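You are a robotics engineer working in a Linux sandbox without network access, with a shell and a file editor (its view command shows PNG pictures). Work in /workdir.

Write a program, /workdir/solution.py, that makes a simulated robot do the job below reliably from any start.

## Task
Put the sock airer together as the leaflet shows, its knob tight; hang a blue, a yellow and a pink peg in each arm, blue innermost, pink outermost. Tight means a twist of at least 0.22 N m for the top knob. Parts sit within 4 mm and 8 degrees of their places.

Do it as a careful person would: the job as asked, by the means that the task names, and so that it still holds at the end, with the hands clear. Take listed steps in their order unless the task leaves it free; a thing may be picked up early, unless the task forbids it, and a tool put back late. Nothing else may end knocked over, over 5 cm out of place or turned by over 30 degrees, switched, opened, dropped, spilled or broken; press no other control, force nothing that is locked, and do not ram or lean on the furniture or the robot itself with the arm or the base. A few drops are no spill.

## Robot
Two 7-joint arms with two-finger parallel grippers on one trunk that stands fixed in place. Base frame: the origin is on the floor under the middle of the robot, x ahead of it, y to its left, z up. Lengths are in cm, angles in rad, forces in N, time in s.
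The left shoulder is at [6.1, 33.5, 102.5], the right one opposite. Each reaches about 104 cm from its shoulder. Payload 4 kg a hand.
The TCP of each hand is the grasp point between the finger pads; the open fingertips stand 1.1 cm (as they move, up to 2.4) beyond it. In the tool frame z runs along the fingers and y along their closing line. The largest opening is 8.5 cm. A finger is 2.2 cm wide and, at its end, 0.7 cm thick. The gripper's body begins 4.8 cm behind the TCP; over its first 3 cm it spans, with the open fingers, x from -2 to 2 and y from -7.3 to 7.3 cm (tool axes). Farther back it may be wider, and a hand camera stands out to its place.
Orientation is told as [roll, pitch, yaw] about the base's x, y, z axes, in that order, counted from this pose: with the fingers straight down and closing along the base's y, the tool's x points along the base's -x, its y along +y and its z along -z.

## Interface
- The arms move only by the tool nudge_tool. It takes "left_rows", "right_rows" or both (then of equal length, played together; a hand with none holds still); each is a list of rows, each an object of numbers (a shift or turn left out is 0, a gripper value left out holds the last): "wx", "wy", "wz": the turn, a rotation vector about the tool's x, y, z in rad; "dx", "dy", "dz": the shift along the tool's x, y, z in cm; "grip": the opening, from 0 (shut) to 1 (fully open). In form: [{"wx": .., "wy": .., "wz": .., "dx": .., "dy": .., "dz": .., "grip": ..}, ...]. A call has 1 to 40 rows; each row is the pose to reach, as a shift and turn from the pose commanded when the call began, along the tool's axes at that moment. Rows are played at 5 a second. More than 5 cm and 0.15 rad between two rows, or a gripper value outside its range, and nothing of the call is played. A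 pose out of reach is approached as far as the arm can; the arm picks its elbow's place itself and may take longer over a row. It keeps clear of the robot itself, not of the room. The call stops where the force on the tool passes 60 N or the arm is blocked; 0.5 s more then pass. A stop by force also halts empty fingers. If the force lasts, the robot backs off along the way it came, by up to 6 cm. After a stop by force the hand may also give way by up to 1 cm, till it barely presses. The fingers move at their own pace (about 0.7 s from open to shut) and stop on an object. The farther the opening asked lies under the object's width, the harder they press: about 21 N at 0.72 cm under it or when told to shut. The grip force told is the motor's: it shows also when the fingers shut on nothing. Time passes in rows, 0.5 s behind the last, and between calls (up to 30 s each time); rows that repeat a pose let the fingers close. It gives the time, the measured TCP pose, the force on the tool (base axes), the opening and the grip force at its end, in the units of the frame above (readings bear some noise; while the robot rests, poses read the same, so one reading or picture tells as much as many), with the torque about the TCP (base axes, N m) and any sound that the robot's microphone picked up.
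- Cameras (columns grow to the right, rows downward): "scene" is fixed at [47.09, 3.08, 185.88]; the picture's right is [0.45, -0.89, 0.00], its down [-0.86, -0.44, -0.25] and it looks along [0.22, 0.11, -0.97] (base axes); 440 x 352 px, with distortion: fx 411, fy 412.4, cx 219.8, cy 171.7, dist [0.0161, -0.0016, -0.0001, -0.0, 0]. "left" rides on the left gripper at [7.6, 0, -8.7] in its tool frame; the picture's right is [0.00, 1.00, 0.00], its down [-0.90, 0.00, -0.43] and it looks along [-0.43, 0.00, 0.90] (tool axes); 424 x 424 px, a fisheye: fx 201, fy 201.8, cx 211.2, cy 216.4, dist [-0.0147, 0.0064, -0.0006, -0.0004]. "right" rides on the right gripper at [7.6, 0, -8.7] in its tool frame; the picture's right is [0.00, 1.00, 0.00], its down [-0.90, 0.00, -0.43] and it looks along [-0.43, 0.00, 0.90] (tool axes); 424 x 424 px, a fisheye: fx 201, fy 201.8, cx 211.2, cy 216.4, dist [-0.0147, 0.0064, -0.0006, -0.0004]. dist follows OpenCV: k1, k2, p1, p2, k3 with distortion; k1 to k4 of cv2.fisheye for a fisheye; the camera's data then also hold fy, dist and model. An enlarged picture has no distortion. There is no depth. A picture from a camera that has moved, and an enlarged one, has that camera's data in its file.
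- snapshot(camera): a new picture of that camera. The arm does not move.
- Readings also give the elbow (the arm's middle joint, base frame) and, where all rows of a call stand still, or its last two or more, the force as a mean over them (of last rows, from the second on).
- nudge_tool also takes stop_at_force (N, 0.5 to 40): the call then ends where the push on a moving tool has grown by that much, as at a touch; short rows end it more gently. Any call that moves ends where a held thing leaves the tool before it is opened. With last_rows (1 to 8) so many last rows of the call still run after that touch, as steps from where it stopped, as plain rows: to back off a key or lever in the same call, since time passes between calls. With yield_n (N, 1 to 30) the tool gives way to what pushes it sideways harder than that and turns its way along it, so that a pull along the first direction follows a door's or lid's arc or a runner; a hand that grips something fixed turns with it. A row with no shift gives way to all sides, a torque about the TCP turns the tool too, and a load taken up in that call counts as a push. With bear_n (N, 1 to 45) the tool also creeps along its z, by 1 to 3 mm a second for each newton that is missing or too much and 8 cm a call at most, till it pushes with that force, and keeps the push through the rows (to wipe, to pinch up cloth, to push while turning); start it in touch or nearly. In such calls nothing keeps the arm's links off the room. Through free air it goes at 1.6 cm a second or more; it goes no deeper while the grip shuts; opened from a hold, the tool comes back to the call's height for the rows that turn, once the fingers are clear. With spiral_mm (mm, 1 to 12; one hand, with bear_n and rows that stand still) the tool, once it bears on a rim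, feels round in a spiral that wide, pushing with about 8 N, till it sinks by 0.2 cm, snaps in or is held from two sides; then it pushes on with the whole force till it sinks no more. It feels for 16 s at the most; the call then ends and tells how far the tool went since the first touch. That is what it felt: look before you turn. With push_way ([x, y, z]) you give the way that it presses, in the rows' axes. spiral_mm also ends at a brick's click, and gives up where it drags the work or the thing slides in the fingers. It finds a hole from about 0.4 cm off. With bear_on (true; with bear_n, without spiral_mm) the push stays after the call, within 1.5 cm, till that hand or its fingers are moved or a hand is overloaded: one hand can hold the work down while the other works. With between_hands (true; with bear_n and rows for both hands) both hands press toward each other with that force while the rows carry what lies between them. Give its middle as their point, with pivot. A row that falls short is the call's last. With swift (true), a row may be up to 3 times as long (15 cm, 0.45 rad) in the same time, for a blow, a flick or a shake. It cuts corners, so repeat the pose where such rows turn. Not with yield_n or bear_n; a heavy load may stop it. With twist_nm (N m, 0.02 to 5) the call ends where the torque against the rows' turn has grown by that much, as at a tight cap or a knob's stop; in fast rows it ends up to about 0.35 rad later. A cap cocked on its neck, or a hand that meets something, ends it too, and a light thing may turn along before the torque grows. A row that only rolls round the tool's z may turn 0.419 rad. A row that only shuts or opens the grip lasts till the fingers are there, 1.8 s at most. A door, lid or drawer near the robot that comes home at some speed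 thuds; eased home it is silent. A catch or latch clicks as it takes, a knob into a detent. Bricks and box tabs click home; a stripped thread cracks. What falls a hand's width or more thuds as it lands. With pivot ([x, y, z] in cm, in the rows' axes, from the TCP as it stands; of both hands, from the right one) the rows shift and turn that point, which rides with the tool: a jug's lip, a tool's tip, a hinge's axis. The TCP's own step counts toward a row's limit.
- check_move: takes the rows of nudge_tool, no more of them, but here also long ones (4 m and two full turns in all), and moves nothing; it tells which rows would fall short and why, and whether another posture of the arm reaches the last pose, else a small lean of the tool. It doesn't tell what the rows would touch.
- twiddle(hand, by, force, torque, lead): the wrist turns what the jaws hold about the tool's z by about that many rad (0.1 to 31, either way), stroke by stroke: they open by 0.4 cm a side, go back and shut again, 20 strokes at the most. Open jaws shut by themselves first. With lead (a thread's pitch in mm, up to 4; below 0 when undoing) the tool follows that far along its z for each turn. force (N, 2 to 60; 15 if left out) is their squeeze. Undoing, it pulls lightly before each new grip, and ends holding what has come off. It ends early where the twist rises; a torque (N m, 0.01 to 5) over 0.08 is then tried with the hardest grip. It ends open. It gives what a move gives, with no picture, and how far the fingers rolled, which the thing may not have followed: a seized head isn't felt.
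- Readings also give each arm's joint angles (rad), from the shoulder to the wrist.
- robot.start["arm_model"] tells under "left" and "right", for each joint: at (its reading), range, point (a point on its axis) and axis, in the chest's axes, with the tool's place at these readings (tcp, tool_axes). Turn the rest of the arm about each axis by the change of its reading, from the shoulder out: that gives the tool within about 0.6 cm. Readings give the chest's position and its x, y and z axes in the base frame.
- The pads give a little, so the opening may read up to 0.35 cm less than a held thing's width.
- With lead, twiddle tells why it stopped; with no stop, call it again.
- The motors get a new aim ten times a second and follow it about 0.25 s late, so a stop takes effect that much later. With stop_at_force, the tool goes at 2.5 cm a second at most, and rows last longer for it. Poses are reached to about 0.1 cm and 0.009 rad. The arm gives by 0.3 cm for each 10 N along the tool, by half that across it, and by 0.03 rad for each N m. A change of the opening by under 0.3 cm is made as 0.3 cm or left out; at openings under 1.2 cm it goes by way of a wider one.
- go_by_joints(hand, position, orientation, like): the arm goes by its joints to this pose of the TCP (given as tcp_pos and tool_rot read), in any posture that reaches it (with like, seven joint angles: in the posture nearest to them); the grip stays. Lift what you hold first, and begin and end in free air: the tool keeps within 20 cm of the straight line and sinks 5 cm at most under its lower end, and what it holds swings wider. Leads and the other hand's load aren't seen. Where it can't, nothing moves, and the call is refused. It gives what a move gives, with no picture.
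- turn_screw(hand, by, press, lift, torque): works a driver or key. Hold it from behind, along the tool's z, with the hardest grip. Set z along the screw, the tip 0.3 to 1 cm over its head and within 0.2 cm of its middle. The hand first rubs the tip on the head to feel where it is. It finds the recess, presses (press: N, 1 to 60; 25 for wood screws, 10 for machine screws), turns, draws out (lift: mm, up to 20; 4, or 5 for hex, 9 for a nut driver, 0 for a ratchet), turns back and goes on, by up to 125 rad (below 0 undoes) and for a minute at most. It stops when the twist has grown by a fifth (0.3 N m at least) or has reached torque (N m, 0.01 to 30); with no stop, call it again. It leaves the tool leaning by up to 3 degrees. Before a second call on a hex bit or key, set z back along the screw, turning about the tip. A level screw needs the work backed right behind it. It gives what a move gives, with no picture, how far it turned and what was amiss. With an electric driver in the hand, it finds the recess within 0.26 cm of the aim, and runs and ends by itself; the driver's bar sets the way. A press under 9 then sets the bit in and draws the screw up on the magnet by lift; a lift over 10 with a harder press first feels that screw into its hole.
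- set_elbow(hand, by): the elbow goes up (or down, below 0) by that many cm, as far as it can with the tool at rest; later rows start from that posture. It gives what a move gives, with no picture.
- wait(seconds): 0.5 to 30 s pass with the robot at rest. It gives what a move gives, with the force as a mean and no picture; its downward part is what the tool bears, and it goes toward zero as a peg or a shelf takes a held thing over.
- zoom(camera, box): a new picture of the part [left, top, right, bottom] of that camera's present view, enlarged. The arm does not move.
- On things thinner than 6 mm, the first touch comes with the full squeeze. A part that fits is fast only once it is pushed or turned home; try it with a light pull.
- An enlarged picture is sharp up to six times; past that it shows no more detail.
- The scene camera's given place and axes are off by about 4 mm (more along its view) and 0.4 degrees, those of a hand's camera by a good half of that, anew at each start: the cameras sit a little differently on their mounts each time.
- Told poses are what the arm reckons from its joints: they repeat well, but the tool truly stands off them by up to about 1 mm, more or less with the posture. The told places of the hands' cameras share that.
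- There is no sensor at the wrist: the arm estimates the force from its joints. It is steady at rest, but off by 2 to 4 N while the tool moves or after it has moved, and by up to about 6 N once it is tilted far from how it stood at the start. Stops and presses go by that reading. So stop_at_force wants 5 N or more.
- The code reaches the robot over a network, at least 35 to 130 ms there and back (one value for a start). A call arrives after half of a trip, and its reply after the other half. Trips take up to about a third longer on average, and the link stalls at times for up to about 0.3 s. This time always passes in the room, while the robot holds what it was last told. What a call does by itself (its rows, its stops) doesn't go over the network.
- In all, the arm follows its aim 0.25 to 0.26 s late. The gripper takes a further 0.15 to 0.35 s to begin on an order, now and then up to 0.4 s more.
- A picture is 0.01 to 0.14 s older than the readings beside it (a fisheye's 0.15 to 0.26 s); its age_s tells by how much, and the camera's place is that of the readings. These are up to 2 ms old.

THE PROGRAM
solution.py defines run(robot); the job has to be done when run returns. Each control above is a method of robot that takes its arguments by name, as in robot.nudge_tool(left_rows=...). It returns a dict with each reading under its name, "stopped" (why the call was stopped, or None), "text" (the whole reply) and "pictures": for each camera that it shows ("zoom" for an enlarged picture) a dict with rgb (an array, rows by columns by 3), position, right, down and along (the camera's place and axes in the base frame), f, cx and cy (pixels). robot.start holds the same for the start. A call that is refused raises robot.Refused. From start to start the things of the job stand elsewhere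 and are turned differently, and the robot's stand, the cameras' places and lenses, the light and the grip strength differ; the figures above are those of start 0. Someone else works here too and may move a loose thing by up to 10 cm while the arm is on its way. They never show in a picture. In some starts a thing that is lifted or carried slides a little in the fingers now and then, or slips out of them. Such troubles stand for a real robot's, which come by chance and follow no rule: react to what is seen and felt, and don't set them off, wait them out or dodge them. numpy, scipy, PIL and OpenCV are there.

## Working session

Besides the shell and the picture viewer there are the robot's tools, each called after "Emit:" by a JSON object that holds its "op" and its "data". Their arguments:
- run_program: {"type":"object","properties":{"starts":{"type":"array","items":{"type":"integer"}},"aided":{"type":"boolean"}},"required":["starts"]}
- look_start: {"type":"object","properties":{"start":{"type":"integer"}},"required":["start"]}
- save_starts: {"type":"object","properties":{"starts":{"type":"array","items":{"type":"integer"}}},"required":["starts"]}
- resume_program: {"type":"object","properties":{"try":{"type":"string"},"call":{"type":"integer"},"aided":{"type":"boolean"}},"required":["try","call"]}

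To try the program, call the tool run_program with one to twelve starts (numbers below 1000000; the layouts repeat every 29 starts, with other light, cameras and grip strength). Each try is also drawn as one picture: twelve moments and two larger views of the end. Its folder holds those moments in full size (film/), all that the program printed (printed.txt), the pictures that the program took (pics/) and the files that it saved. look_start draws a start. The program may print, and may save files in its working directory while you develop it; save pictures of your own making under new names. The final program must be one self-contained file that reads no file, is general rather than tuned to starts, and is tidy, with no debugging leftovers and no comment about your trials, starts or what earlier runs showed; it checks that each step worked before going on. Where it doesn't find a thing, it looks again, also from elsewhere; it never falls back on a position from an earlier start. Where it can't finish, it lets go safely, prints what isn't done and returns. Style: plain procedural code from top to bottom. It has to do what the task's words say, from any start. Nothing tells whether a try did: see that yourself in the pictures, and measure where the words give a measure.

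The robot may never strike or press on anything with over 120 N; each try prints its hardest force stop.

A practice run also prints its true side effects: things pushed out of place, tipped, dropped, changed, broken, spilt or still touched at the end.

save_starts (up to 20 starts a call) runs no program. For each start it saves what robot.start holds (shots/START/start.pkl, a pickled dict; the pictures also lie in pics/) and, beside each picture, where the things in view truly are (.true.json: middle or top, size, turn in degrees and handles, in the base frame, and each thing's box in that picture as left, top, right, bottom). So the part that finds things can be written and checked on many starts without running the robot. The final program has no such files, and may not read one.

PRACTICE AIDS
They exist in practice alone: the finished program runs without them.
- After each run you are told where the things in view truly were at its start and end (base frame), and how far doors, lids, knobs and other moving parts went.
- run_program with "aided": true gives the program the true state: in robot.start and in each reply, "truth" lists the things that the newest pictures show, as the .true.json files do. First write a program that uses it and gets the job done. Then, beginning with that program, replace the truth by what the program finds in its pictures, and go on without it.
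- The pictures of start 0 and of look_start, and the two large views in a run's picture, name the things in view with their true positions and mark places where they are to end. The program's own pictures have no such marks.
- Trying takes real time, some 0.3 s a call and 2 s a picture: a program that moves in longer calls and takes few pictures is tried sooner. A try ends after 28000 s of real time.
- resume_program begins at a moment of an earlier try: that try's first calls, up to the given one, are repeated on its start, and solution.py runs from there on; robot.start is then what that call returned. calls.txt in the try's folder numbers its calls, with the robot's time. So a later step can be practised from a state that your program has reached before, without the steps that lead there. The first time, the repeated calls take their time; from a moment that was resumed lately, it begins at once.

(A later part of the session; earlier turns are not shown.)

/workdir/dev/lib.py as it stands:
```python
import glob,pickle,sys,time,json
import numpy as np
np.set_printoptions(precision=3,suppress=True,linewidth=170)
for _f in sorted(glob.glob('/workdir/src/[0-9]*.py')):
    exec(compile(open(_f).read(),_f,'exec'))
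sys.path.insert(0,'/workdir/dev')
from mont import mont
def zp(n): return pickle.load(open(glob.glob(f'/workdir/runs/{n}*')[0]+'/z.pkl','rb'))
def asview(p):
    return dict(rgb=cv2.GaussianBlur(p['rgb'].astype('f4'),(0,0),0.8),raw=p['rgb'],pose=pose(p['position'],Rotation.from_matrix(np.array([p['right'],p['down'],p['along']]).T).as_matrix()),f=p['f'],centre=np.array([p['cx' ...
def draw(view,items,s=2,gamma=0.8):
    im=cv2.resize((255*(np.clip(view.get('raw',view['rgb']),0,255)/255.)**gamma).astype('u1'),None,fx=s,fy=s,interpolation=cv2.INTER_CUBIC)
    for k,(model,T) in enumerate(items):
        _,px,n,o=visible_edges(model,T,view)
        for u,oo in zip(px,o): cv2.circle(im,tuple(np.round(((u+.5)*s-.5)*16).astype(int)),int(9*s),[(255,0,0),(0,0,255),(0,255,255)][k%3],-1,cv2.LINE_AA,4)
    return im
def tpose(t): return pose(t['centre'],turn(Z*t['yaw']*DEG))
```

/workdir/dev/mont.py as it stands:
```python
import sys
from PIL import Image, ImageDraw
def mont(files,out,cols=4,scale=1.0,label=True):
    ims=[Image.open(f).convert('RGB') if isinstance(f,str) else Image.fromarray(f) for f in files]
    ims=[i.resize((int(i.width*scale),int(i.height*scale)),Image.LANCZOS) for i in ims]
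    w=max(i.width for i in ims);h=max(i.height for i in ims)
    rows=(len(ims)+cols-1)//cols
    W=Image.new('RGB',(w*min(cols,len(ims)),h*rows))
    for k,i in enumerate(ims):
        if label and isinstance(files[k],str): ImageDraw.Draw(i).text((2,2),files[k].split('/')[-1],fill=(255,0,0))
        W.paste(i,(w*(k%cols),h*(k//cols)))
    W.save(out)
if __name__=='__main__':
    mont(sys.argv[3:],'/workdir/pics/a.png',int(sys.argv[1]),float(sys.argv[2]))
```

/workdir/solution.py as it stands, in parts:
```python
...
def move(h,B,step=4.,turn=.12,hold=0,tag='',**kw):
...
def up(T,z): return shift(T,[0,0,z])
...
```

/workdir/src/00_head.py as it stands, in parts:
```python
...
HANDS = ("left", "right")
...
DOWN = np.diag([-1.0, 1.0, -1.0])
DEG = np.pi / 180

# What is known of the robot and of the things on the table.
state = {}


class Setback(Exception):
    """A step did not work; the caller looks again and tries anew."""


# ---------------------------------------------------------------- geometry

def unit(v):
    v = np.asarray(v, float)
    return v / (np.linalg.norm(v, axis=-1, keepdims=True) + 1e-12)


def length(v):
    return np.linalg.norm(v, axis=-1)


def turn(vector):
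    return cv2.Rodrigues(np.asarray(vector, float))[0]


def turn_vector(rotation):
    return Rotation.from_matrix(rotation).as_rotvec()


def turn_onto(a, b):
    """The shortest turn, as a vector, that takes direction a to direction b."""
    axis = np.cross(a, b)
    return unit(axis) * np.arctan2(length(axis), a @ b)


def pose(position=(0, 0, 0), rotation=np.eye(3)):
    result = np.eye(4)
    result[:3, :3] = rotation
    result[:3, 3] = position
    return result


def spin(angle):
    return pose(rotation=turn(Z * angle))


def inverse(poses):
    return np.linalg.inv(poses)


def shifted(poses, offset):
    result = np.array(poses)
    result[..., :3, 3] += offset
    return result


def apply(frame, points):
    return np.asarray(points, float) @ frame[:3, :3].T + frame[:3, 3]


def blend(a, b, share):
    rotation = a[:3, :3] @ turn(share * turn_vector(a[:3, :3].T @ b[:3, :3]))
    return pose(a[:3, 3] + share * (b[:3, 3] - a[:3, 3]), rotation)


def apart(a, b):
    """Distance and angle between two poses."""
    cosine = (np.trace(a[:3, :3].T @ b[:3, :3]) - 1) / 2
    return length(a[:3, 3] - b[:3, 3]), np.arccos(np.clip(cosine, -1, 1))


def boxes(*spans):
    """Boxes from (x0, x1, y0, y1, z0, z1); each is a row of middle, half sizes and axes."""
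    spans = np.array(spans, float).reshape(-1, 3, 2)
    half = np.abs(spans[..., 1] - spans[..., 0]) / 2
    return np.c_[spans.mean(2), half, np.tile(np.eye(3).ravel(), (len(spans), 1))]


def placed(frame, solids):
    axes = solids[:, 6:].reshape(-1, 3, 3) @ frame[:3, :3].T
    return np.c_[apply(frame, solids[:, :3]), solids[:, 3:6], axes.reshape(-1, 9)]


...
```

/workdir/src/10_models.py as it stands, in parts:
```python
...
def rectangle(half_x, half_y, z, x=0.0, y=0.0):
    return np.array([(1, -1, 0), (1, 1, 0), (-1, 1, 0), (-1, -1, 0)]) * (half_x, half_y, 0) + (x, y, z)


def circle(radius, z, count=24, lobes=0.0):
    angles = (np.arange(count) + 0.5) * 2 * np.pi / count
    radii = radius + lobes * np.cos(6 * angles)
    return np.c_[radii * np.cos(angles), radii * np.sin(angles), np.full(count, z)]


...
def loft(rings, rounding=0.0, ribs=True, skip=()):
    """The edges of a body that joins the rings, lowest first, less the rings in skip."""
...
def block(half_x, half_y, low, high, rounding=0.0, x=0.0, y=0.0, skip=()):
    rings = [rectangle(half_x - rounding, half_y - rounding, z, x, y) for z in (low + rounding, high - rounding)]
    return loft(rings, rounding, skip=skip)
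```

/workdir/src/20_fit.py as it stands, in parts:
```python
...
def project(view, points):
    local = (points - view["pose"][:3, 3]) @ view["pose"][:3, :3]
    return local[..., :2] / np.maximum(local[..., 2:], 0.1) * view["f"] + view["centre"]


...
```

Emit:
{"op": "resume_program", "data": {"try": "014_start1", "call": 245, "aided": true}}

```text
start 1: the program ran to its end; ended at 619 s after 43 calls; force stops 0; side effects: airer clip is still touched; picture: runs/015_start1/film.png
truly, at the start (base frame, cm): airer foot middle [78.5, 14.6, 74.6], turned -59.0 degrees; square post middle [83.0, 41.6, 81.8], turned -80.0 degrees; square hub middle [80.3, -11.8, 74.0], turned -82.0 degrees; slotted arm middle [66.7, 46.5, 74.7], turned -80.0 degrees; slotted arm middle [74.1, 45.3, 74.7], turned 85.0 degrees; slotted arm middle [65.0, -14.4, 74.7], turned -92.0 degrees; slotted arm middle [70.5, -14.6, 74.7], turned -92.0 degrees; pink airer peg middle [57.9, 52.7, 75.9], turned -80.0 degrees; blue airer peg middle [58.7, 48.6, 75.9], turned -80.0 degrees; yellow airer peg middle [59.4, 44.4, 75.9], turned -80.0 degrees; yellow airer peg middle [60.2, 40.3, 75.9], turned -80.0 degrees; pink airer peg middle [60.9, 36.2, 75.9], turned -80.0 degrees; blue airer peg middle [61.7, 32.0, 75.9], turned -80.0 degrees; yellow airer peg middle [57.8, -6.3, 75.9], turned -92.0 degrees; pink airer peg middle [57.6, -10.5, 75.9], turned -92.0 degrees; blue airer peg middle [57.4, -14.7, 75.9], turned -92.0 degrees
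truly, at the end (base frame, cm): airer foot middle [60.1, 10.0, 74.6], turned -45.0 degrees; square post middle [60.0, 10.0, 83.9], turned -45.0 degrees; square hub middle [60.0, 10.1, 89.6], turned -46.0 degrees; slotted arm middle [66.6, 46.4, 74.7], turned -79.0 degrees; slotted arm middle [65.8, 15.6, 90.2], turned 43.0 degrees; slotted arm middle [54.2, 4.5, 90.1], turned -136.0 degrees; slotted arm middle [70.5, -14.6, 74.7], turned -92.0 degrees; pink airer peg middle [57.8, 52.6, 75.9], turned -79.0 degrees; blue airer peg middle [58.5, 48.5, 75.9], turned -79.0 degrees; yellow airer peg middle [59.3, 44.4, 75.9], turned -79.0 degrees; yellow airer peg middle [67.0, 16.7, 90.6], turned -137.0 degrees; pink airer peg middle [69.6, 19.1, 90.1], turned -137.0 degrees; blue airer peg middle [64.4, 14.3, 93.2], turned -137.0 degrees; yellow airer peg middle [57.8, -6.3, 75.9], turned -92.0 degrees; pink airer peg middle [57.6, -10.5, 75.9], turned -92.0 degrees; blue airer peg middle [57.4, -14.7, 75.9], turned -92.0 degrees
.2, 6.2] None None
[69.65, 19.17, 96.75] [2.1, 2.1, 7.6] None None
[69.66, 19.14, 96.74] [1.6, 3.0, 8.7] None None
[69.68, 19.13, 96.7] [1.6, 2.4, 10.1] None None
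[69.68, 19.13, 96.7] [1.6, 2.4, 10.0] None None
[69.68, 19.15, 96.63] [2.0, 2.3, 10.4] None None
[69.7, 19.1, 96.51] [1.9, 2.3, 10.4] None None
[69.73, 19.15, 96.43] [2.0, 2.2, 10.4] None None
[69.74, 19.16, 96.21] [2.3, 1.6, 8.7] None None
[69.74, 19.16, 96.19] [2.0, 1.7, 9.7] None None
[69.74, 19.14, 96.08] [2.1, 1.2, 9.9] None None
[69.74, 19.12, 95.98] [1.6, 1.2, 9.7] None None
[69.77, 19.12, 92.92] [1.4, 1.0, 9.4] None None
TRUE [('pink airer peg', [57.8, 52.6, 75.9], -79.0, 0), ('pink airer peg', [69.8, 19.1, 88.9], -137.0, 0), ('pink airer peg', [57.6, -10.5, 75.9], -92.0, 0)]
TRUE [('airer foot', [60.1, 10.0, 74.6], -45.0, 0)]
[69.74, 19.15, 92.95] [1.6, 1.2, 3.8] stopped in row 5 (left hand): the force on the tool changed by as much as was asked; the commanded pose now lies on the row's line, as far along as the tool got None
TRUE [('pink airer peg', [57.8, 52.6, 75.9], -79.0, 0), ('pink airer peg', [69.8, 19.2, 89.0], -137.0, 1), ('pink airer peg', [57.6, -10.5, 75.9], -92.0, 0)]
TRUE [('airer foot', [60.1, 10.0, 74.6], -45.0, 0)]
[69.68, 19.13, 92.97] [1.6, 1.5, 3.4] stopped in row 7 (left hand): the force on the tool changed by as much as was asked; the commanded pose now lies on the row's line, as far along as the tool got None
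TRUE [('pink airer peg', [57.8, 52.6, 75.9], -79.0, 0), ('pink airer peg', [69.7, 19.2, 89.0], -137.0, 0), ('pink airer peg', [57.6, -10.5, 75.9], -92.0, 0)]
TRUE [('airer foot', [60.1, 10.0, 74.6], -45.0, 0)]
[69.67, 19.15, 92.97] [1.7, 1.9, 3.1] stopped in row 8 (left hand): the force on the tool changed by as much as was asked; the commanded pose now lies on the row's line, as far along as the tool got None
TRUE [('pink airer peg', [57.8, 52.6, 75.9], -79.0, 0), ('pink airer peg', [69.7, 19.2, 89.0], -137.0, 0), ('pink airer peg', [57.6, -10.5, 75.9], -92.0, 0)]
TRUE [('airer foot', [60.1, 10.0, 74.6], -45.0, 0)]
[69.58, 19.1, 93.01] [1.6, 1.3, 2.3] None None
[69.58, 19.04, 93.21] [0.7, 0.0, -0.3] None None
[69.62, 19.01, 93.27] [-0.6, -1.0, -2.0] None None
[69.56, 19.0, 93.5] [-1.1, -0.9, -2.5] None None
[69.61, 19.04, 93.59] [-0.8, -0.8, -1.9] None None
[69.59, 19.07, 93.83] [-0.9, -0.8, -1.3] None None
[69.54, 19.02, 93.9] [-1.2, -0.6, -2.4] None None
[69.55, 19.09, 94.09] [-1.2, -1.2, -2.6] None None
TRUE [('square post', [60.0, 10.0, 83.9], -45.0, 0)]
```

```bash
cd /workdir; cat > /tmp/k.py <<'E'
import sys; sys.path.insert(0,'dev')
from lib import *
for s in range(29):
    st=pickle.load(open(f'shots/{s}/start.pkl','rb')); T=json.load(open(f'shots/{s}/pics/000_scene.true.json')); T=T if isinstance(T,list) else T['things']
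    g=lambda n:[ (round(t['centre'][0]),round(t['centre'][1])) for t in T if n in t['name']]
    print(s,np.round(st['left_tcp_pos']),np.round(st['right_tcp_pos']),'foot',g('foot'),'post',g('post'),'hub',g('hub'),'peg',g('peg')[:1],g('peg')[5:7])
print({k:v for k,v in st['pictures']['left'].items() if k!='rgb'})
z=zp('015'); z4=zp('004')
mont([z['s3']['rgb'],(255*(z4['hand_side']['rgb']/255.)**.5).astype('u1'),(255*(z4['hand_front']['rgb']/255.)**.5).astype('u1')],'pics/a.png',3,1.5)
E
python3 /tmp/k.py
```

```text
0 [ 45.  43. 104.] [ 37.  -4. 106.] foot [(72, 19)] post [(83, 41)] hub [(78, -12)] peg [(60, 55)] [(61, 34), (60, -7)]
1 [57. 49. 97.] [ 49. -53. 103.] foot [(78, 15)] post [(83, 42)] hub [(80, -12)] peg [(58, 53)] [(62, 32), (58, -6)]
2 [52. 54. 98.] [46. -6. 98.] foot [(67, 13)] post [(80, 38)] hub [(81, -12)] peg [(57, 54)] [(57, 33), (58, -8)]
3 [ 38.  -1. 103.] [ 51. -55. 100.] foot [(57, -42)] post [(83, -33)] hub [(45, -69)] peg [(77, -6)] [(63, -21), (32, -50)]
4 [ 43.  46. 106.] [ 38.  -3. 104.] foot [(72, 10)] post [(79, 37)] hub [(82, -13)] peg [(59, 56)] [(56, 35), (59, -8)]
5 [ 50.  56. 100.] [ 54.  -8. 101.] foot [(68, 10)] post [(80, 37)] hub [(80, -12)] peg [(61, 56)] [(57, 36), (58, -8)]
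6 [ 21.  78. 103.] [ 37.   7. 102.] foot [(49, 54)] post [(33, 82)] hub [(79, 29)] peg [(6, 75)] [(22, 62), (49, 30)]
7 [ 49.  51. 100.] [ 38.   3. 107.] foot [(73, 15)] post [(80, 45)] hub [(79, -5)] peg [(58, 60)] [(57, 40), (56, -3)]
8 [52. 51. 98.] [ 37.  -3. 107.] foot [(72, 12)] post [(80, 42)] hub [(75, -31)] peg [(56, 56)] [(58, 35), (60, -8)]
9 [ 47.  46. 103.] [ 37.  -3. 104.] foot [(76, 13)] post [(80, 40)] hub [(77, -11)] peg [(57, 54)] [(58, 33), (57, -8)]
10 [ 48.  34. 103.] [ 45.  -8. 107.] foot [(74, 13)] post [(79, 40)] hub [(80, -11)] peg [(56, 54)] [(57, 33), (57, -8)]
11 [51. 42. 98.] [ 54.  -8. 102.] foot [(74, 8)] post [(82, 37)] hub [(71, -32)] peg [(60, 54)] [(59, 33), (56, -8)]
12 [50. 38. 98.] [ 45.  -9. 104.] foot [(66, 10)] post [(83, 38)] hub [(80, -31)] peg [(62, 55)] [(60, 34), (58, -7)]
13 [ 51.  37. 101.] [ 38.  -0. 102.] foot [(76, 11)] post [(82, 44)] hub [(81, -8)] peg [(59, 59)] [(59, 38), (58, -3)]
14 [ 48.  58. 105.] [ 38.  -1. 100.] foot [(73, 20)] post [(90, 51)] hub [(86, -1)] peg [(65, 63)] [(68, 42), (63, 2)]
15 [ 43.  47. 106.] [ 37.   3. 105.] foot [(76, 23)] post [(85, 46)] hub [(87, -1)] peg [(64, 64)] [(62, 43), (64, 2)]
16 [54. 49. 98.] [ 37.  -4. 106.] foot [(76, 11)] post [(81, 42)] hub [(80, -12)] peg [(58, 56)] [(59, 35), (58, -6)]
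17 [ 45.  41. 105.] [37.  4. 97.] foot [(65, 19)] post [(85, 46)] hub [(81, -8)] peg [(60, 58)] [(64, 37), (58, -3)]
18 [ 43.  42. 108.] [ 37.  -5. 104.] foot [(70, 12)] post [(80, 39)] hub [(81, -13)] peg [(58, 56)] [(57, 35), (58, -7)]
19 [21. 78. 98.] [ 38.   2. 103.] foot [(45, 54)] post [(36, 78)] hub [(74, 41)] peg [(9, 72)] [(24, 58), (54, 29)]
20 [48. 60. 97.] [ 37.   5. 106.] foot [(78, 24)] post [(85, 47)] hub [(82, -1)] peg [(64, 63)] [(62, 42), (63, 3)]
21 [53. 54. 99.] [46. -3. 99.] foot [(73, 11)] post [(79, 41)] hub [(80, -10)] peg [(57, 56)] [(56, 36), (57, -8)]
22 [ 46.  37. 103.] [ 54.  -9. 100.] foot [(73, 10)] post [(81, 42)] hub [(80, -10)] peg [(57, 55)] [(59, 34), (57, -8)]
23 [ 47.  45. 104.] [38.  1. 97.] foot [(63, 13)] post [(79, 37)] hub [(81, -13)] peg [(59, 56)] [(56, 35), (58, -8)]
24 [ 52.  55. 100.] [38. -0. 99.] foot [(71, 17)] post [(82, 41)] hub [(81, -12)] peg [(59, 56)] [(59, 36), (58, -8)]
25 [50. 60. 97.] [ 37.   3. 101.] foot [(69, 16)] post [(81, 44)] hub [(81, -8)] peg [(58, 59)] [(58, 38), (58, -3)]
26 [21. 78. 99.] [ 37.   5. 104.] foot [(48, 51)] post [(42, 78)] hub [(77, 45)] peg [(14, 75)] [(28, 59), (57, 32)]
27 [ 45.  -7. 108.] [ 45. -60. 106.] foot [(64, -50)] post [(80, -34)] hub [(45, -66)] peg [(75, -7)] [(60, -22), (34, -50)]
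28 [ 47.  41. 106.] [ 54.  -8. 102.] foot [(74, 10)] post [(86, 38)] hub [(86, -11)] peg [(63, 53)] [(63, 32), (64, -8)]
{'position': array([ 39.65,  41.21, 115.16]), 'right': array([ 0.,  1., -0.]), 'down': array([ 0.903, -0.   ,  0.431]), 'along': array([ 0.431, -0.   , -0.903]), 'f': 201.0, 'cx': 211.2, 'cy': 216.4, 'fy': 201.8, 'dist': array([-0.015,  0.006, -0.001, -0.   ]), 'model': 'fisheye', 'age_s': 0.191}
```

View /workdir/pics/a.png

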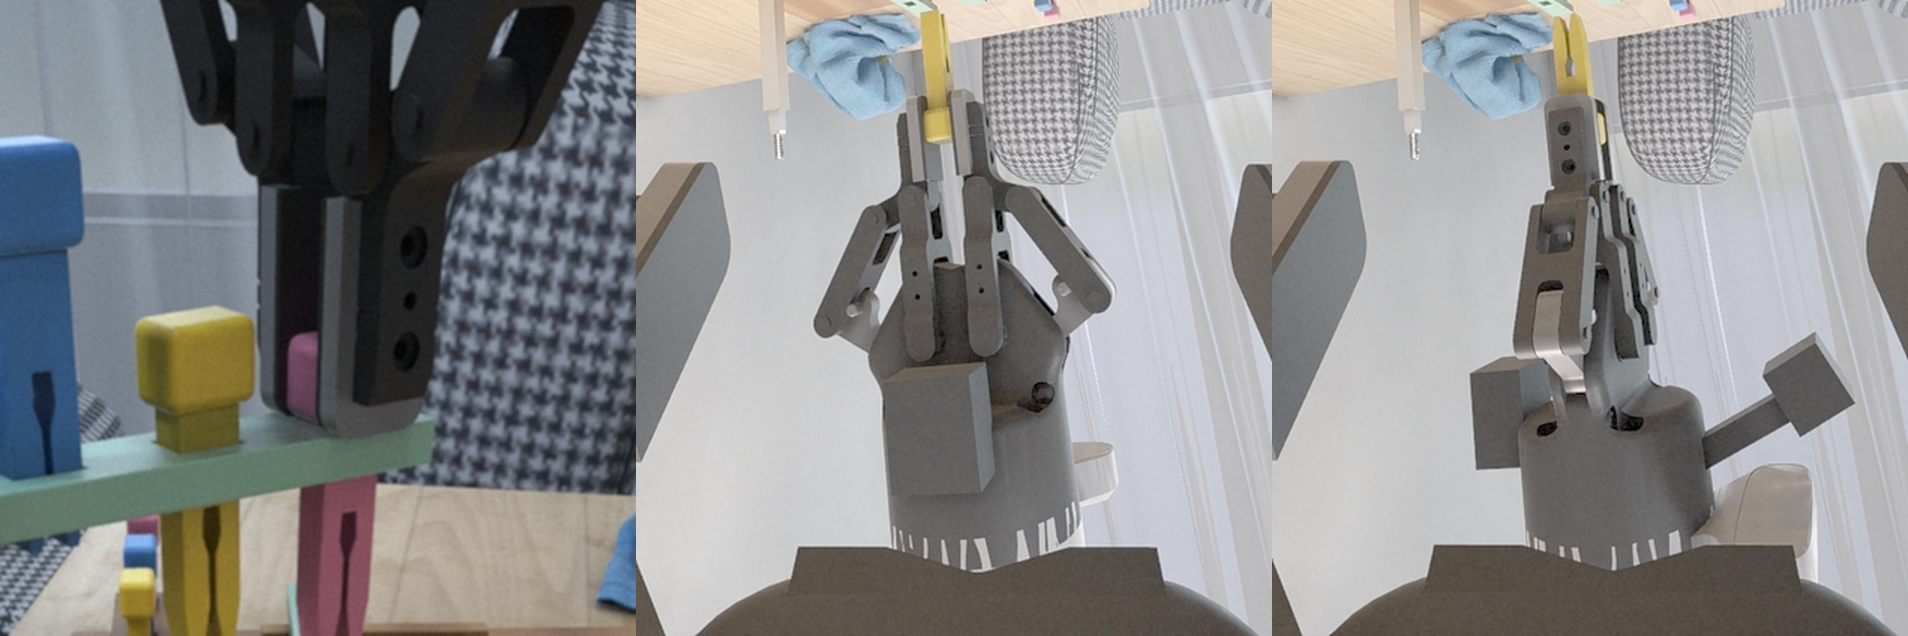

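```bash
cd /workdir; python3 - <<'E'
s=open('src/00_head.py').read()
s=s.replace('''DEG = np.pi / 180
''','''DEG = np.pi / 180
NO_BOXES = np.zeros((0, 15))

SIDE = {"left": 1, "right": -1}
SHOULDER = {hand: np.array([6.1, 33.5 * SIDE[hand], 102.5]) for hand in HANDS}
UPPER_ARM, FOREARM, WRIST_TO_TOOL = 42.1, 31.4, 30.95
STRETCH = 71.3
FULL_OPENING = 8.5
TABLE = 72.0
BOARD = TABLE + 0.9
''')
open('src/00_head.py','w').write(s)
E
cat > src/12_parts.py <<'E'
def shape(edges, solids, inset=0.05):
    """A part's edges, the boxes that it fills, and slightly smaller ones that block the view."""
    core = solids.copy()
    core[:, 3:6] -= inset
    return {"edges": np.concatenate(edges), "solids": solids, "core": core}


def foot_shape():
    disc = loft([circle(7.0, 0.5, 60), circle(7.0, 1.3, 60)], 0.5, ribs=False)
    edges = [disc, block(1.59, 1.59, 2.2, 5.2, skip=(0,)), rim(rectangle(0.83, 0.83, 5.2), Z)]
    plates = [placed(spin(angle), boxes((-7, 7, -2.9, 2.9, 0, 1.8))) for angle in np.arange(4) * np.pi / 4]
    result = shape(edges, np.concatenate([boxes((-1.6, 1.6, -1.6, 1.6, 0, 5.2))] + plates))
    return {**result, "core": result["core"][:1]}


def post_shape():
    body = loft([rectangle(0.62, 0.62, 0), rectangle(0.8, 0.8, 0.3), rectangle(0.8, 0.8, 13.5)])
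    spigot = loft([rectangle(0.5, 0.5, 13.5), rectangle(0.5, 0.5, 15.3), rectangle(0.39, 0.39, 15.7)], skip=(0,))
    stud = loft([rectangle(0.001, 0.001, 15.8), rectangle(0.001, 0.001, 17.7)], 0.38, skip=(0, 1))
    crown = loft([circle(0.38, 17.8, 12), circle(0.3, 17.9, 12)], ribs=False, skip=(0,))
    solids = boxes((-0.8, 0.8, -0.8, 0.8, 0.2, 13.5), (-0.5, 0.5, -0.5, 0.5, 13, 15.3),
                   (-0.32, 0.32, -0.32, 0.32, 15, 17.9))
    return shape([body, spigot, stud, crown], solids)


def hub_shape():
    holes = [(0.51, 0, 0), (0.53, 1.9, 0), (0.53, -1.9, 0), (0.53, 0, 1.9), (0.53, 0, -1.9)]
    rims = [rim(rectangle(half, half, 1.1 * side, x, y), side * Z) for half, x, y in holes for side in (1, -1)]
    return shape([block(2.8, 2.8, -1.1, 1.1)] + rims, boxes((-2.8, 2.8, -2.8, 2.8, -1.1, 1.1)))


def arm_shape():
    rims = [rim(rectangle(0.75, 0.5, 0.4 * side, x), side * Z) for x in SLOTS.values() for side in (1, -1)]
    rings = [rectangle(half, half, z, TENON) for half, z in ((0.4, -2.4), (0.51, -2.15), (0.51, -0.4))]
    solids = boxes((-6.8, 6.8, -1.1, 1.1, -0.4, 0.4), (TENON - 0.5, TENON + 0.5, -0.5, 0.5, -2.3, 0))
    return shape([block(6.8, 1.1, -0.4, 0.4), loft(rings, skip=(2,))] + rims, solids)


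def knob_shape():
    base = loft([circle(2.0, z, 72, 0.09) for z in (0, 1)], ribs=False, skip=(1,))
    top = loft([circle(1.85, z, 72, 0.09) for z in (0, 1.45)], 0.15, skip=(0,))
    plates = [placed(spin(angle), boxes((-1.05, 1.05, -1.9, 1.9, 0, 1.6))) for angle in np.arange(3) * np.pi / 3]
    return shape([base, top], np.concatenate(plates + [boxes((-1, 1, -1, 1, 0, 2.2))]), 0.2)


def peg_shape():
    shank = loft([rectangle(0.54, 0.45, -6), rectangle(0.7, 0.45, -5.05), rectangle(0.7, 0.45, -1.4)], skip=(1, 2))
    solids = boxes((-1, 1, -0.7, 0.7, -1.4, 0), (-0.65, 0.65, -0.45, 0.45, -6, 0))
    return shape([block(1, 0.7, -1.4, 0, 0.22), shank], solids, 0.12)


SLOTS = {"blue": -1.8, "yellow": 1.7, "pink": 5.2}
TENON = -6.1
SHAPES = {"foot": foot_shape(), "post": post_shape(), "hub": hub_shape(), "arm": arm_shape(),
          "knob": knob_shape(), "peg": peg_shape()}


def fingertip(opening):
    """How far the fingertips stand beyond the tool's point."""
    return 1.1 + 0.93 * (np.sqrt(5.71 ** 2 - (opening / 2 - 0.49) ** 2) - 4.30)


def hand_solids(opening, closed=None):
    """The gripper as boxes in the tool's frame; with closed, all that it sweeps while it shuts that far."""
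    closed = opening if closed is None else closed
    inner, outer, tip = closed / 2, opening / 2, fingertip(closed)
    finger = boxes((-1.1, 1.1, inner, outer + 0.7, tip - 3.8, tip),
                   (-0.75, 0.75, inner, outer + 1.35, tip - 4.8, tip - 0.6),
                   (-1.9, 1.9, inner, outer + 3.05, tip - 7.5, tip - 4.3))
    body = boxes((-2, 2, -6.6, 6.6, -9.5, -4.8), (-3.8, 3.8, -4.3, 4.3, -15, -6.5),
                 (-4.7, 4.7, -4.7, 4.7, -35, -15), (-5.7, -3, -2, 2, -11, -6.3),
                 (6.7, 10.1, -1.4, 1.4, -12, -8.3), (3, 8.5, -4.6, 4.6, -19, -12))
    return np.concatenate([finger, placed(spin(np.pi), finger), body])


E
cat > src/30_robot.py <<'E'
# ---------------------------------------------------------------- the robot

def call(name, **arguments):
    reply = getattr(state["robot"], name)(**arguments)
    if "left_tcp_pos" in reply:
        state["reading"] = reply
    return reply


def reading(hand, name):
    return np.array(state["reading"][f"{hand}_{name}"], float)


def tool(hand):
    rotation = Rotation.from_euler("xyz", reading(hand, "tool_rot")).as_matrix()
    return pose(reading(hand, "tcp_pos"), rotation @ DOWN)


def posture(hand, poses):
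    """With the elbow up: the span from shoulder to wrist, the wrist's bend, its downward part, and its roll."""
    wrist = poses[..., :3, 3] - WRIST_TO_TOOL * poses[..., :3, 2] - SHOULDER[hand]
    span = length(wrist)
    across = unit(np.cross(wrist, Z))
    cosine = np.clip((span ** 2 + FOREARM ** 2 - UPPER_ARM ** 2) / (2 * span * FOREARM), -1, 1)[..., None]
    forearm = cosine * unit(wrist) - np.sqrt(1 - cosine ** 2) * np.cross(across, unit(wrist))
    local = np.stack([np.cross(across, forearm), across, forearm], -2) @ poses[..., :3, :3]
    twist = np.arctan2(local[..., 1, 0] - local[..., 0, 1], local[..., 0, 0] + local[..., 1, 1])
    swivel = np.arctan2(-local[..., 1, 2], np.abs(local[..., 0, 2]) + 0.2)
    roll = (twist - swivel + np.pi) % (2 * np.pi) - np.pi
    return span, np.arccos(np.clip(local[..., 2, 2], -1, 1)), -local[..., 0, 2], roll


def strain(hand, poses):
    """How awkward tool poses are for the arm; infinite where they are out of its reach."""
    span, bend, downward, roll = posture(hand, poses)
    cost = (np.maximum(span - 64, 0) / 7) ** 2 + (roll / 2.5) ** 4 + (np.maximum(bend - 1.6, 0) / 0.35) ** 2
    cost = cost + 1.5 * np.clip((0.4 - downward) / 0.4, 0, 1) * np.clip((1.2 - bend) / 0.8, 0, 1)
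    return np.where((span < STRETCH) & (span > 31) & (bend < 1.95) & (np.abs(roll) < 2.75), cost, np.inf)


def sweep(start, goal, long_way=False):
    """Closely spaced poses from start to goal; the tool may roll the long way round."""
    swing = turn_onto(start[:3, 2], goal[:3, 2])
    roll = turn_vector((turn(swing) @ start[:3, :3]).T @ goal[:3, :3])[2]
    if long_way:
        roll -= np.copysign(2 * np.pi, roll)
    shift = goal[:3, 3] - start[:3, 3]
    shares = np.linspace(0, 1, int(max(length(shift), np.hypot(length(swing), roll) / 0.033)) + 2)
    return [pose(start[:3, 3] + s * shift, turn(s * swing) @ start[:3, :3] @ turn(s * roll * Z)) for s in shares]


def thinned(path):
    """As few of the poses as the limits on a row allow."""
    kept = [path[0]]
    for here, following in zip(path[1:], path[2:]):
        distance, angle = apart(kept[-1], following)
        if distance > 4.1 or angle > 0.135:
            kept.append(here)
    return kept[1:] + [path[-1]]


def steps(start, goal, step):
    distance, angle = apart(start, goal)
    count = int(max(distance / step, angle / 0.1)) + 1
    return [blend(start, goal, (k + 1) / count) for k in range(count)]


def rows_for(hand, path):
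    moves = [inverse(state["aim"][hand]) @ goal for goal in path]
    values = [np.r_[turn_vector(move[:3, :3]), move[:3, 3]].tolist() for move in moves]
    return {f"{hand}_rows": [dict(zip(("wx", "wy", "wz", "dx", "dy", "dz"), row)) for row in values]}


def follow(hand, path, **options):
    """Plays the poses; tells whether the tool got to the last one. A lost load is a setback."""
    while path:
        part = list(itertools.takewhile(lambda goal: apart(state["aim"][hand], goal)[1] < 2.8, path[:40]))
        path = path[len(part):]
        stopped = call("nudge_tool", **rows_for(hand, part), **options)["stopped"]
        distance, angle = apart(part[-1], tool(hand))
        arrived = not stopped and distance < 1.0 and angle < 0.08
        state["aim"][hand] = part[-1] if arrived else tool(hand)
        check_load(hand)
        if not arrived:
            return False
    return True


def check_load(hand):
    load = state["load"][hand]
    if load and reading(hand, "opening") < load["width"] - 0.6:
        state["load"][hand] = None
        raise Setback(f"the {load['part']['name']} left the {hand} hand")


def glide(hand, path):
    """Follows poses through free air and comes to rest."""
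    if not follow(hand, path + path[-1:] * 3):
        raise Setback(f"the {hand} hand did not get where it was sent")
    distance, angle = apart(state["aim"][hand], tool(hand))
    share = 1.0 if distance > 0.13 or angle > 0.01 else 0.3
    state["aim"][hand] = blend(state["aim"][hand], tool(hand), share)


def slide(hand, goal, step=2.5):
    glide(hand, steps(state["aim"][hand], goal, step))


def press(hand, goal, force, step=0.4):
    """Moves straight on until the push has grown by force; tells whether it got to the goal."""
    return follow(hand, steps(state["aim"][hand], goal, step) + [goal], stop_at_force=force)


def grip(hand, opening):
    if abs(reading(hand, "opening") - opening) > 0.25:
        call("nudge_tool", **{f"{hand}_rows": [{"grip": float(np.clip(opening / FULL_OPENING, 0, 1))}]})


def told_pose(picture):
    axes = np.array([picture["right"], picture["down"], picture["along"]]).T
    return pose(picture["position"], Rotation.from_matrix(axes).as_matrix())


def camera_pose(camera):
    told = state["mount"][camera] if camera == "scene" else tool(camera) @ state["mount"][camera]
    return told @ state["correction"][camera]


def zoom_box(camera, rays):
    """The part of the camera's own picture that holds the rays, or None."""
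    lens = state["lens"][camera]
    angles = np.arctan2(length(rays[:, :2]), rays[:, 2])
    radii = angles if lens.get("model") == "fisheye" else np.tan(np.minimum(angles, 1.3))
    pixels = lens["f"] * radii[:, None] * unit(rays[:, :2]) + (lens["cx"], lens["cy"])
    low = np.maximum(np.floor(pixels.min(0)) - 1, 0)
    high = np.minimum(np.ceil(pixels.max(0)) + 2, lens["rgb"].shape[1::-1])
    return [int(v) for v in (*low, *high)] if (high - low).min() >= 12 else None


def look(camera, centre, radius, scale=None):
    """A view round a point, put together from enlargements; where it can, it faces straight down.

    scale is its size in pixels to the cm; left out, one enlargement fills it.
    """
    size = 400 if scale is None else int(2 * radius * scale)
    eye = camera_pose(camera)
    sight = centre - eye[:3, 3]
    along = -Z if unit(sight)[2] < -0.75 else unit(sight)
    tilt = pose(rotation=turn(turn_onto(Z, along @ eye[:3, :3])))
    f = size / (2 * radius) * (sight @ along)
    view = {"pose": eye @ tilt, "f": f, "centre": np.zeros(2), "camera": camera, "blockers": NO_BOXES}
    view["centre"] = size / 2 - project(view, centre)
    to_rays = tilt[:3, :3] @ inverse(np.c_[f * X, f * Y, [*view["centre"], 1]])
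    canvas = np.full((size, size, 3), (150, 120, 95), np.uint8)
    cuts = np.linspace(0, size, int(np.ceil(size / 400)) + 1)
    for columns, rows in itertools.product(zip(cuts, cuts[1:]), repeat=2):
        box = zoom_box(camera, np.array([(u, v, 1) for u in columns for v in rows]) @ to_rays.T)
        if box:
            picture = call("zoom", camera=camera, box=box)["pictures"]["zoom"]
            lens = np.c_[picture["f"] * X, picture["f"] * Y, [picture["cx"], picture["cy"], 1]]
            cv2.warpPerspective(picture["rgb"], lens @ to_rays, (size, size), canvas,
                                cv2.INTER_LINEAR | cv2.WARP_INVERSE_MAP, cv2.BORDER_TRANSPARENT)
    view["rgb"] = cv2.GaussianBlur(canvas.astype(np.float32), (0, 0), 0.7)
    return view


def wake(robot):
    state.clear()
    state.update(robot=robot, reading=robot.start, lens={}, mount={}, correction={})
    state.update(aim={hand: tool(hand) for hand in HANDS}, load=dict.fromkeys(HANDS))
    for camera in ("scene",) + HANDS:
        picture = robot.start["pictures"].get(camera) or call("snapshot", camera=camera)["pictures"][camera]
        base = np.eye(4) if camera == "scene" else tool(camera)
        state["lens"][camera] = picture
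        state["mount"][camera] = inverse(base) @ told_pose(picture)
        state["correction"][camera] = np.eye(4)


def facing(position, heading, lean=0.0):
    """A tool pose with the camera on the side of heading, and the fingers leaning that way."""
    return pose(position, turn(Z * (heading + np.pi)) @ turn(Y * lean) @ DOWN)


def heading_of(hand, point):
    return np.arctan2(point[1] - SHOULDER[hand][1], point[0] - SHOULDER[hand][0])


def swing_over(hand, goal):
    """Goes to a pose by the joints, into the plain posture with the elbow up."""
    like = [-SIDE[hand] * heading_of(hand, goal[:3, 3] - WRIST_TO_TOOL * goal[:3, 2]), 0.4, 0, 1.6, 0, 1.1,
            float(posture(hand, goal)[3])]
    angles = Rotation.from_matrix(goal[:3, :3] @ DOWN).as_euler("xyz")
    call("go_by_joints", hand=hand, position=goal[:3, 3].tolist(), orientation=angles.tolist(), like=like)
    call("wait", seconds=0.5)
    state["aim"][hand] = tool(hand)
    check_load(hand)


def rest_pose(hand, outward):
    heading = SIDE[hand] * outward
    return facing(SHOULDER[hand] + turn(Z * heading) @ (30, 0, 0), heading)


E
cat > dev/c1.py <<'E'
import pickle,time
def run(robot):
    wake(robot); out={}; t0=time.time()
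    def keep(n,v,**k):
        out[n]={**v,'rgb':np.round(v['rgb']).astype('u1'),'tool':{h:tool(h) for h in HANDS},'opening':{h:reading(h,'opening') for h in HANDS},**k}
    for h in HANDS: swing_over(h,rest_pose(h,55*DEG)); print(h,reading(h,'joint angles'))
    eye=camera_pose('scene'); c=eye[:3,3]+eye[:3,2]*(TABLE-eye[2,3])/eye[2,2]
    T=robot.snapshot(camera='scene')['truth']
    t=time.time(); keep('scene',look('scene',c,70,14),truth=T); print('mosaic',time.time()-t,c)
    pegs=[t for t in T if 'peg' in t['name']]
    todo=[(t['name'].split()[-1],np.array(t['centre']),t) for t in T if 'peg' not in t['name']]+[('rack',np.mean([t['centre'] for t in pegs[:6]],0),pegs[:6])]
    for h in HANDS:
        first=True
        for k,(n,c,t) in enumerate(todo):
            if min(HANDS,key=lambda g:length(c-SHOULDER[g]))!=h: continue
            top=c+Z*{'post':9,'rack':8}.get(n,1)
            G=min((facing(top,heading_of(h,c),l*DEG)@pose([0,0,-8]) for l in (0,10,20,30,40,50)),key=lambda G:strain(h,G)+strain(h,shifted(G,Z*(100-G[2,3]))).clip(0,3)-G[2,2]*-3)
            hi=lambda A:within(h,shifted(A,Z*max(99-A[2,3],0)))
            A=state['aim'][h]
            try:
                glide(h,thinned(sweep(A,hi(A)))+thinned(sweep(hi(A),hi(G)))+thinned(sweep(hi(G),G)))
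            except Setback as e: print(e,n,reading(h,'joint angles')); continue
            print(h,n,np.round(posture(h,G),2),reading(h,'joint angles'))
            keep(f'{n}{k}',look(h,c+Z*4*(n=='post'),{'rack':14,'arm':10,'foot':10}.get(n,6)),truth=t)
            if n in('rack','hub'): keep(f'fingers_{h}_{n}',look(h,apply(tool(h),[0,0,0]),6.5))
        A=state['aim'][h]; G=rest_pose(h,55*DEG)
        hi=lambda A:within(h,shifted(A,Z*max(99-A[2,3],0)))
        if h=='left': glide(h,thinned(sweep(A,hi(A)))+thinned(sweep(hi(A),G)))
    pickle.dump(out,open('z.pkl','wb')); print('real',time.time()-t0,time.strftime('%X'))
def within(h,A):
    while posture(h,A)[0]>STRETCH-1.5: A=pose(A[:3,3],turn(.01*unit(np.cross(A[:3,2],A[:3,3]-SHOULDER[h])))@A[:3,:3])
    return A
E
cat src/[0-3]*.py dev/c1.py > solution.py; python3 -c "import solution"
```

```text
(no output)
```

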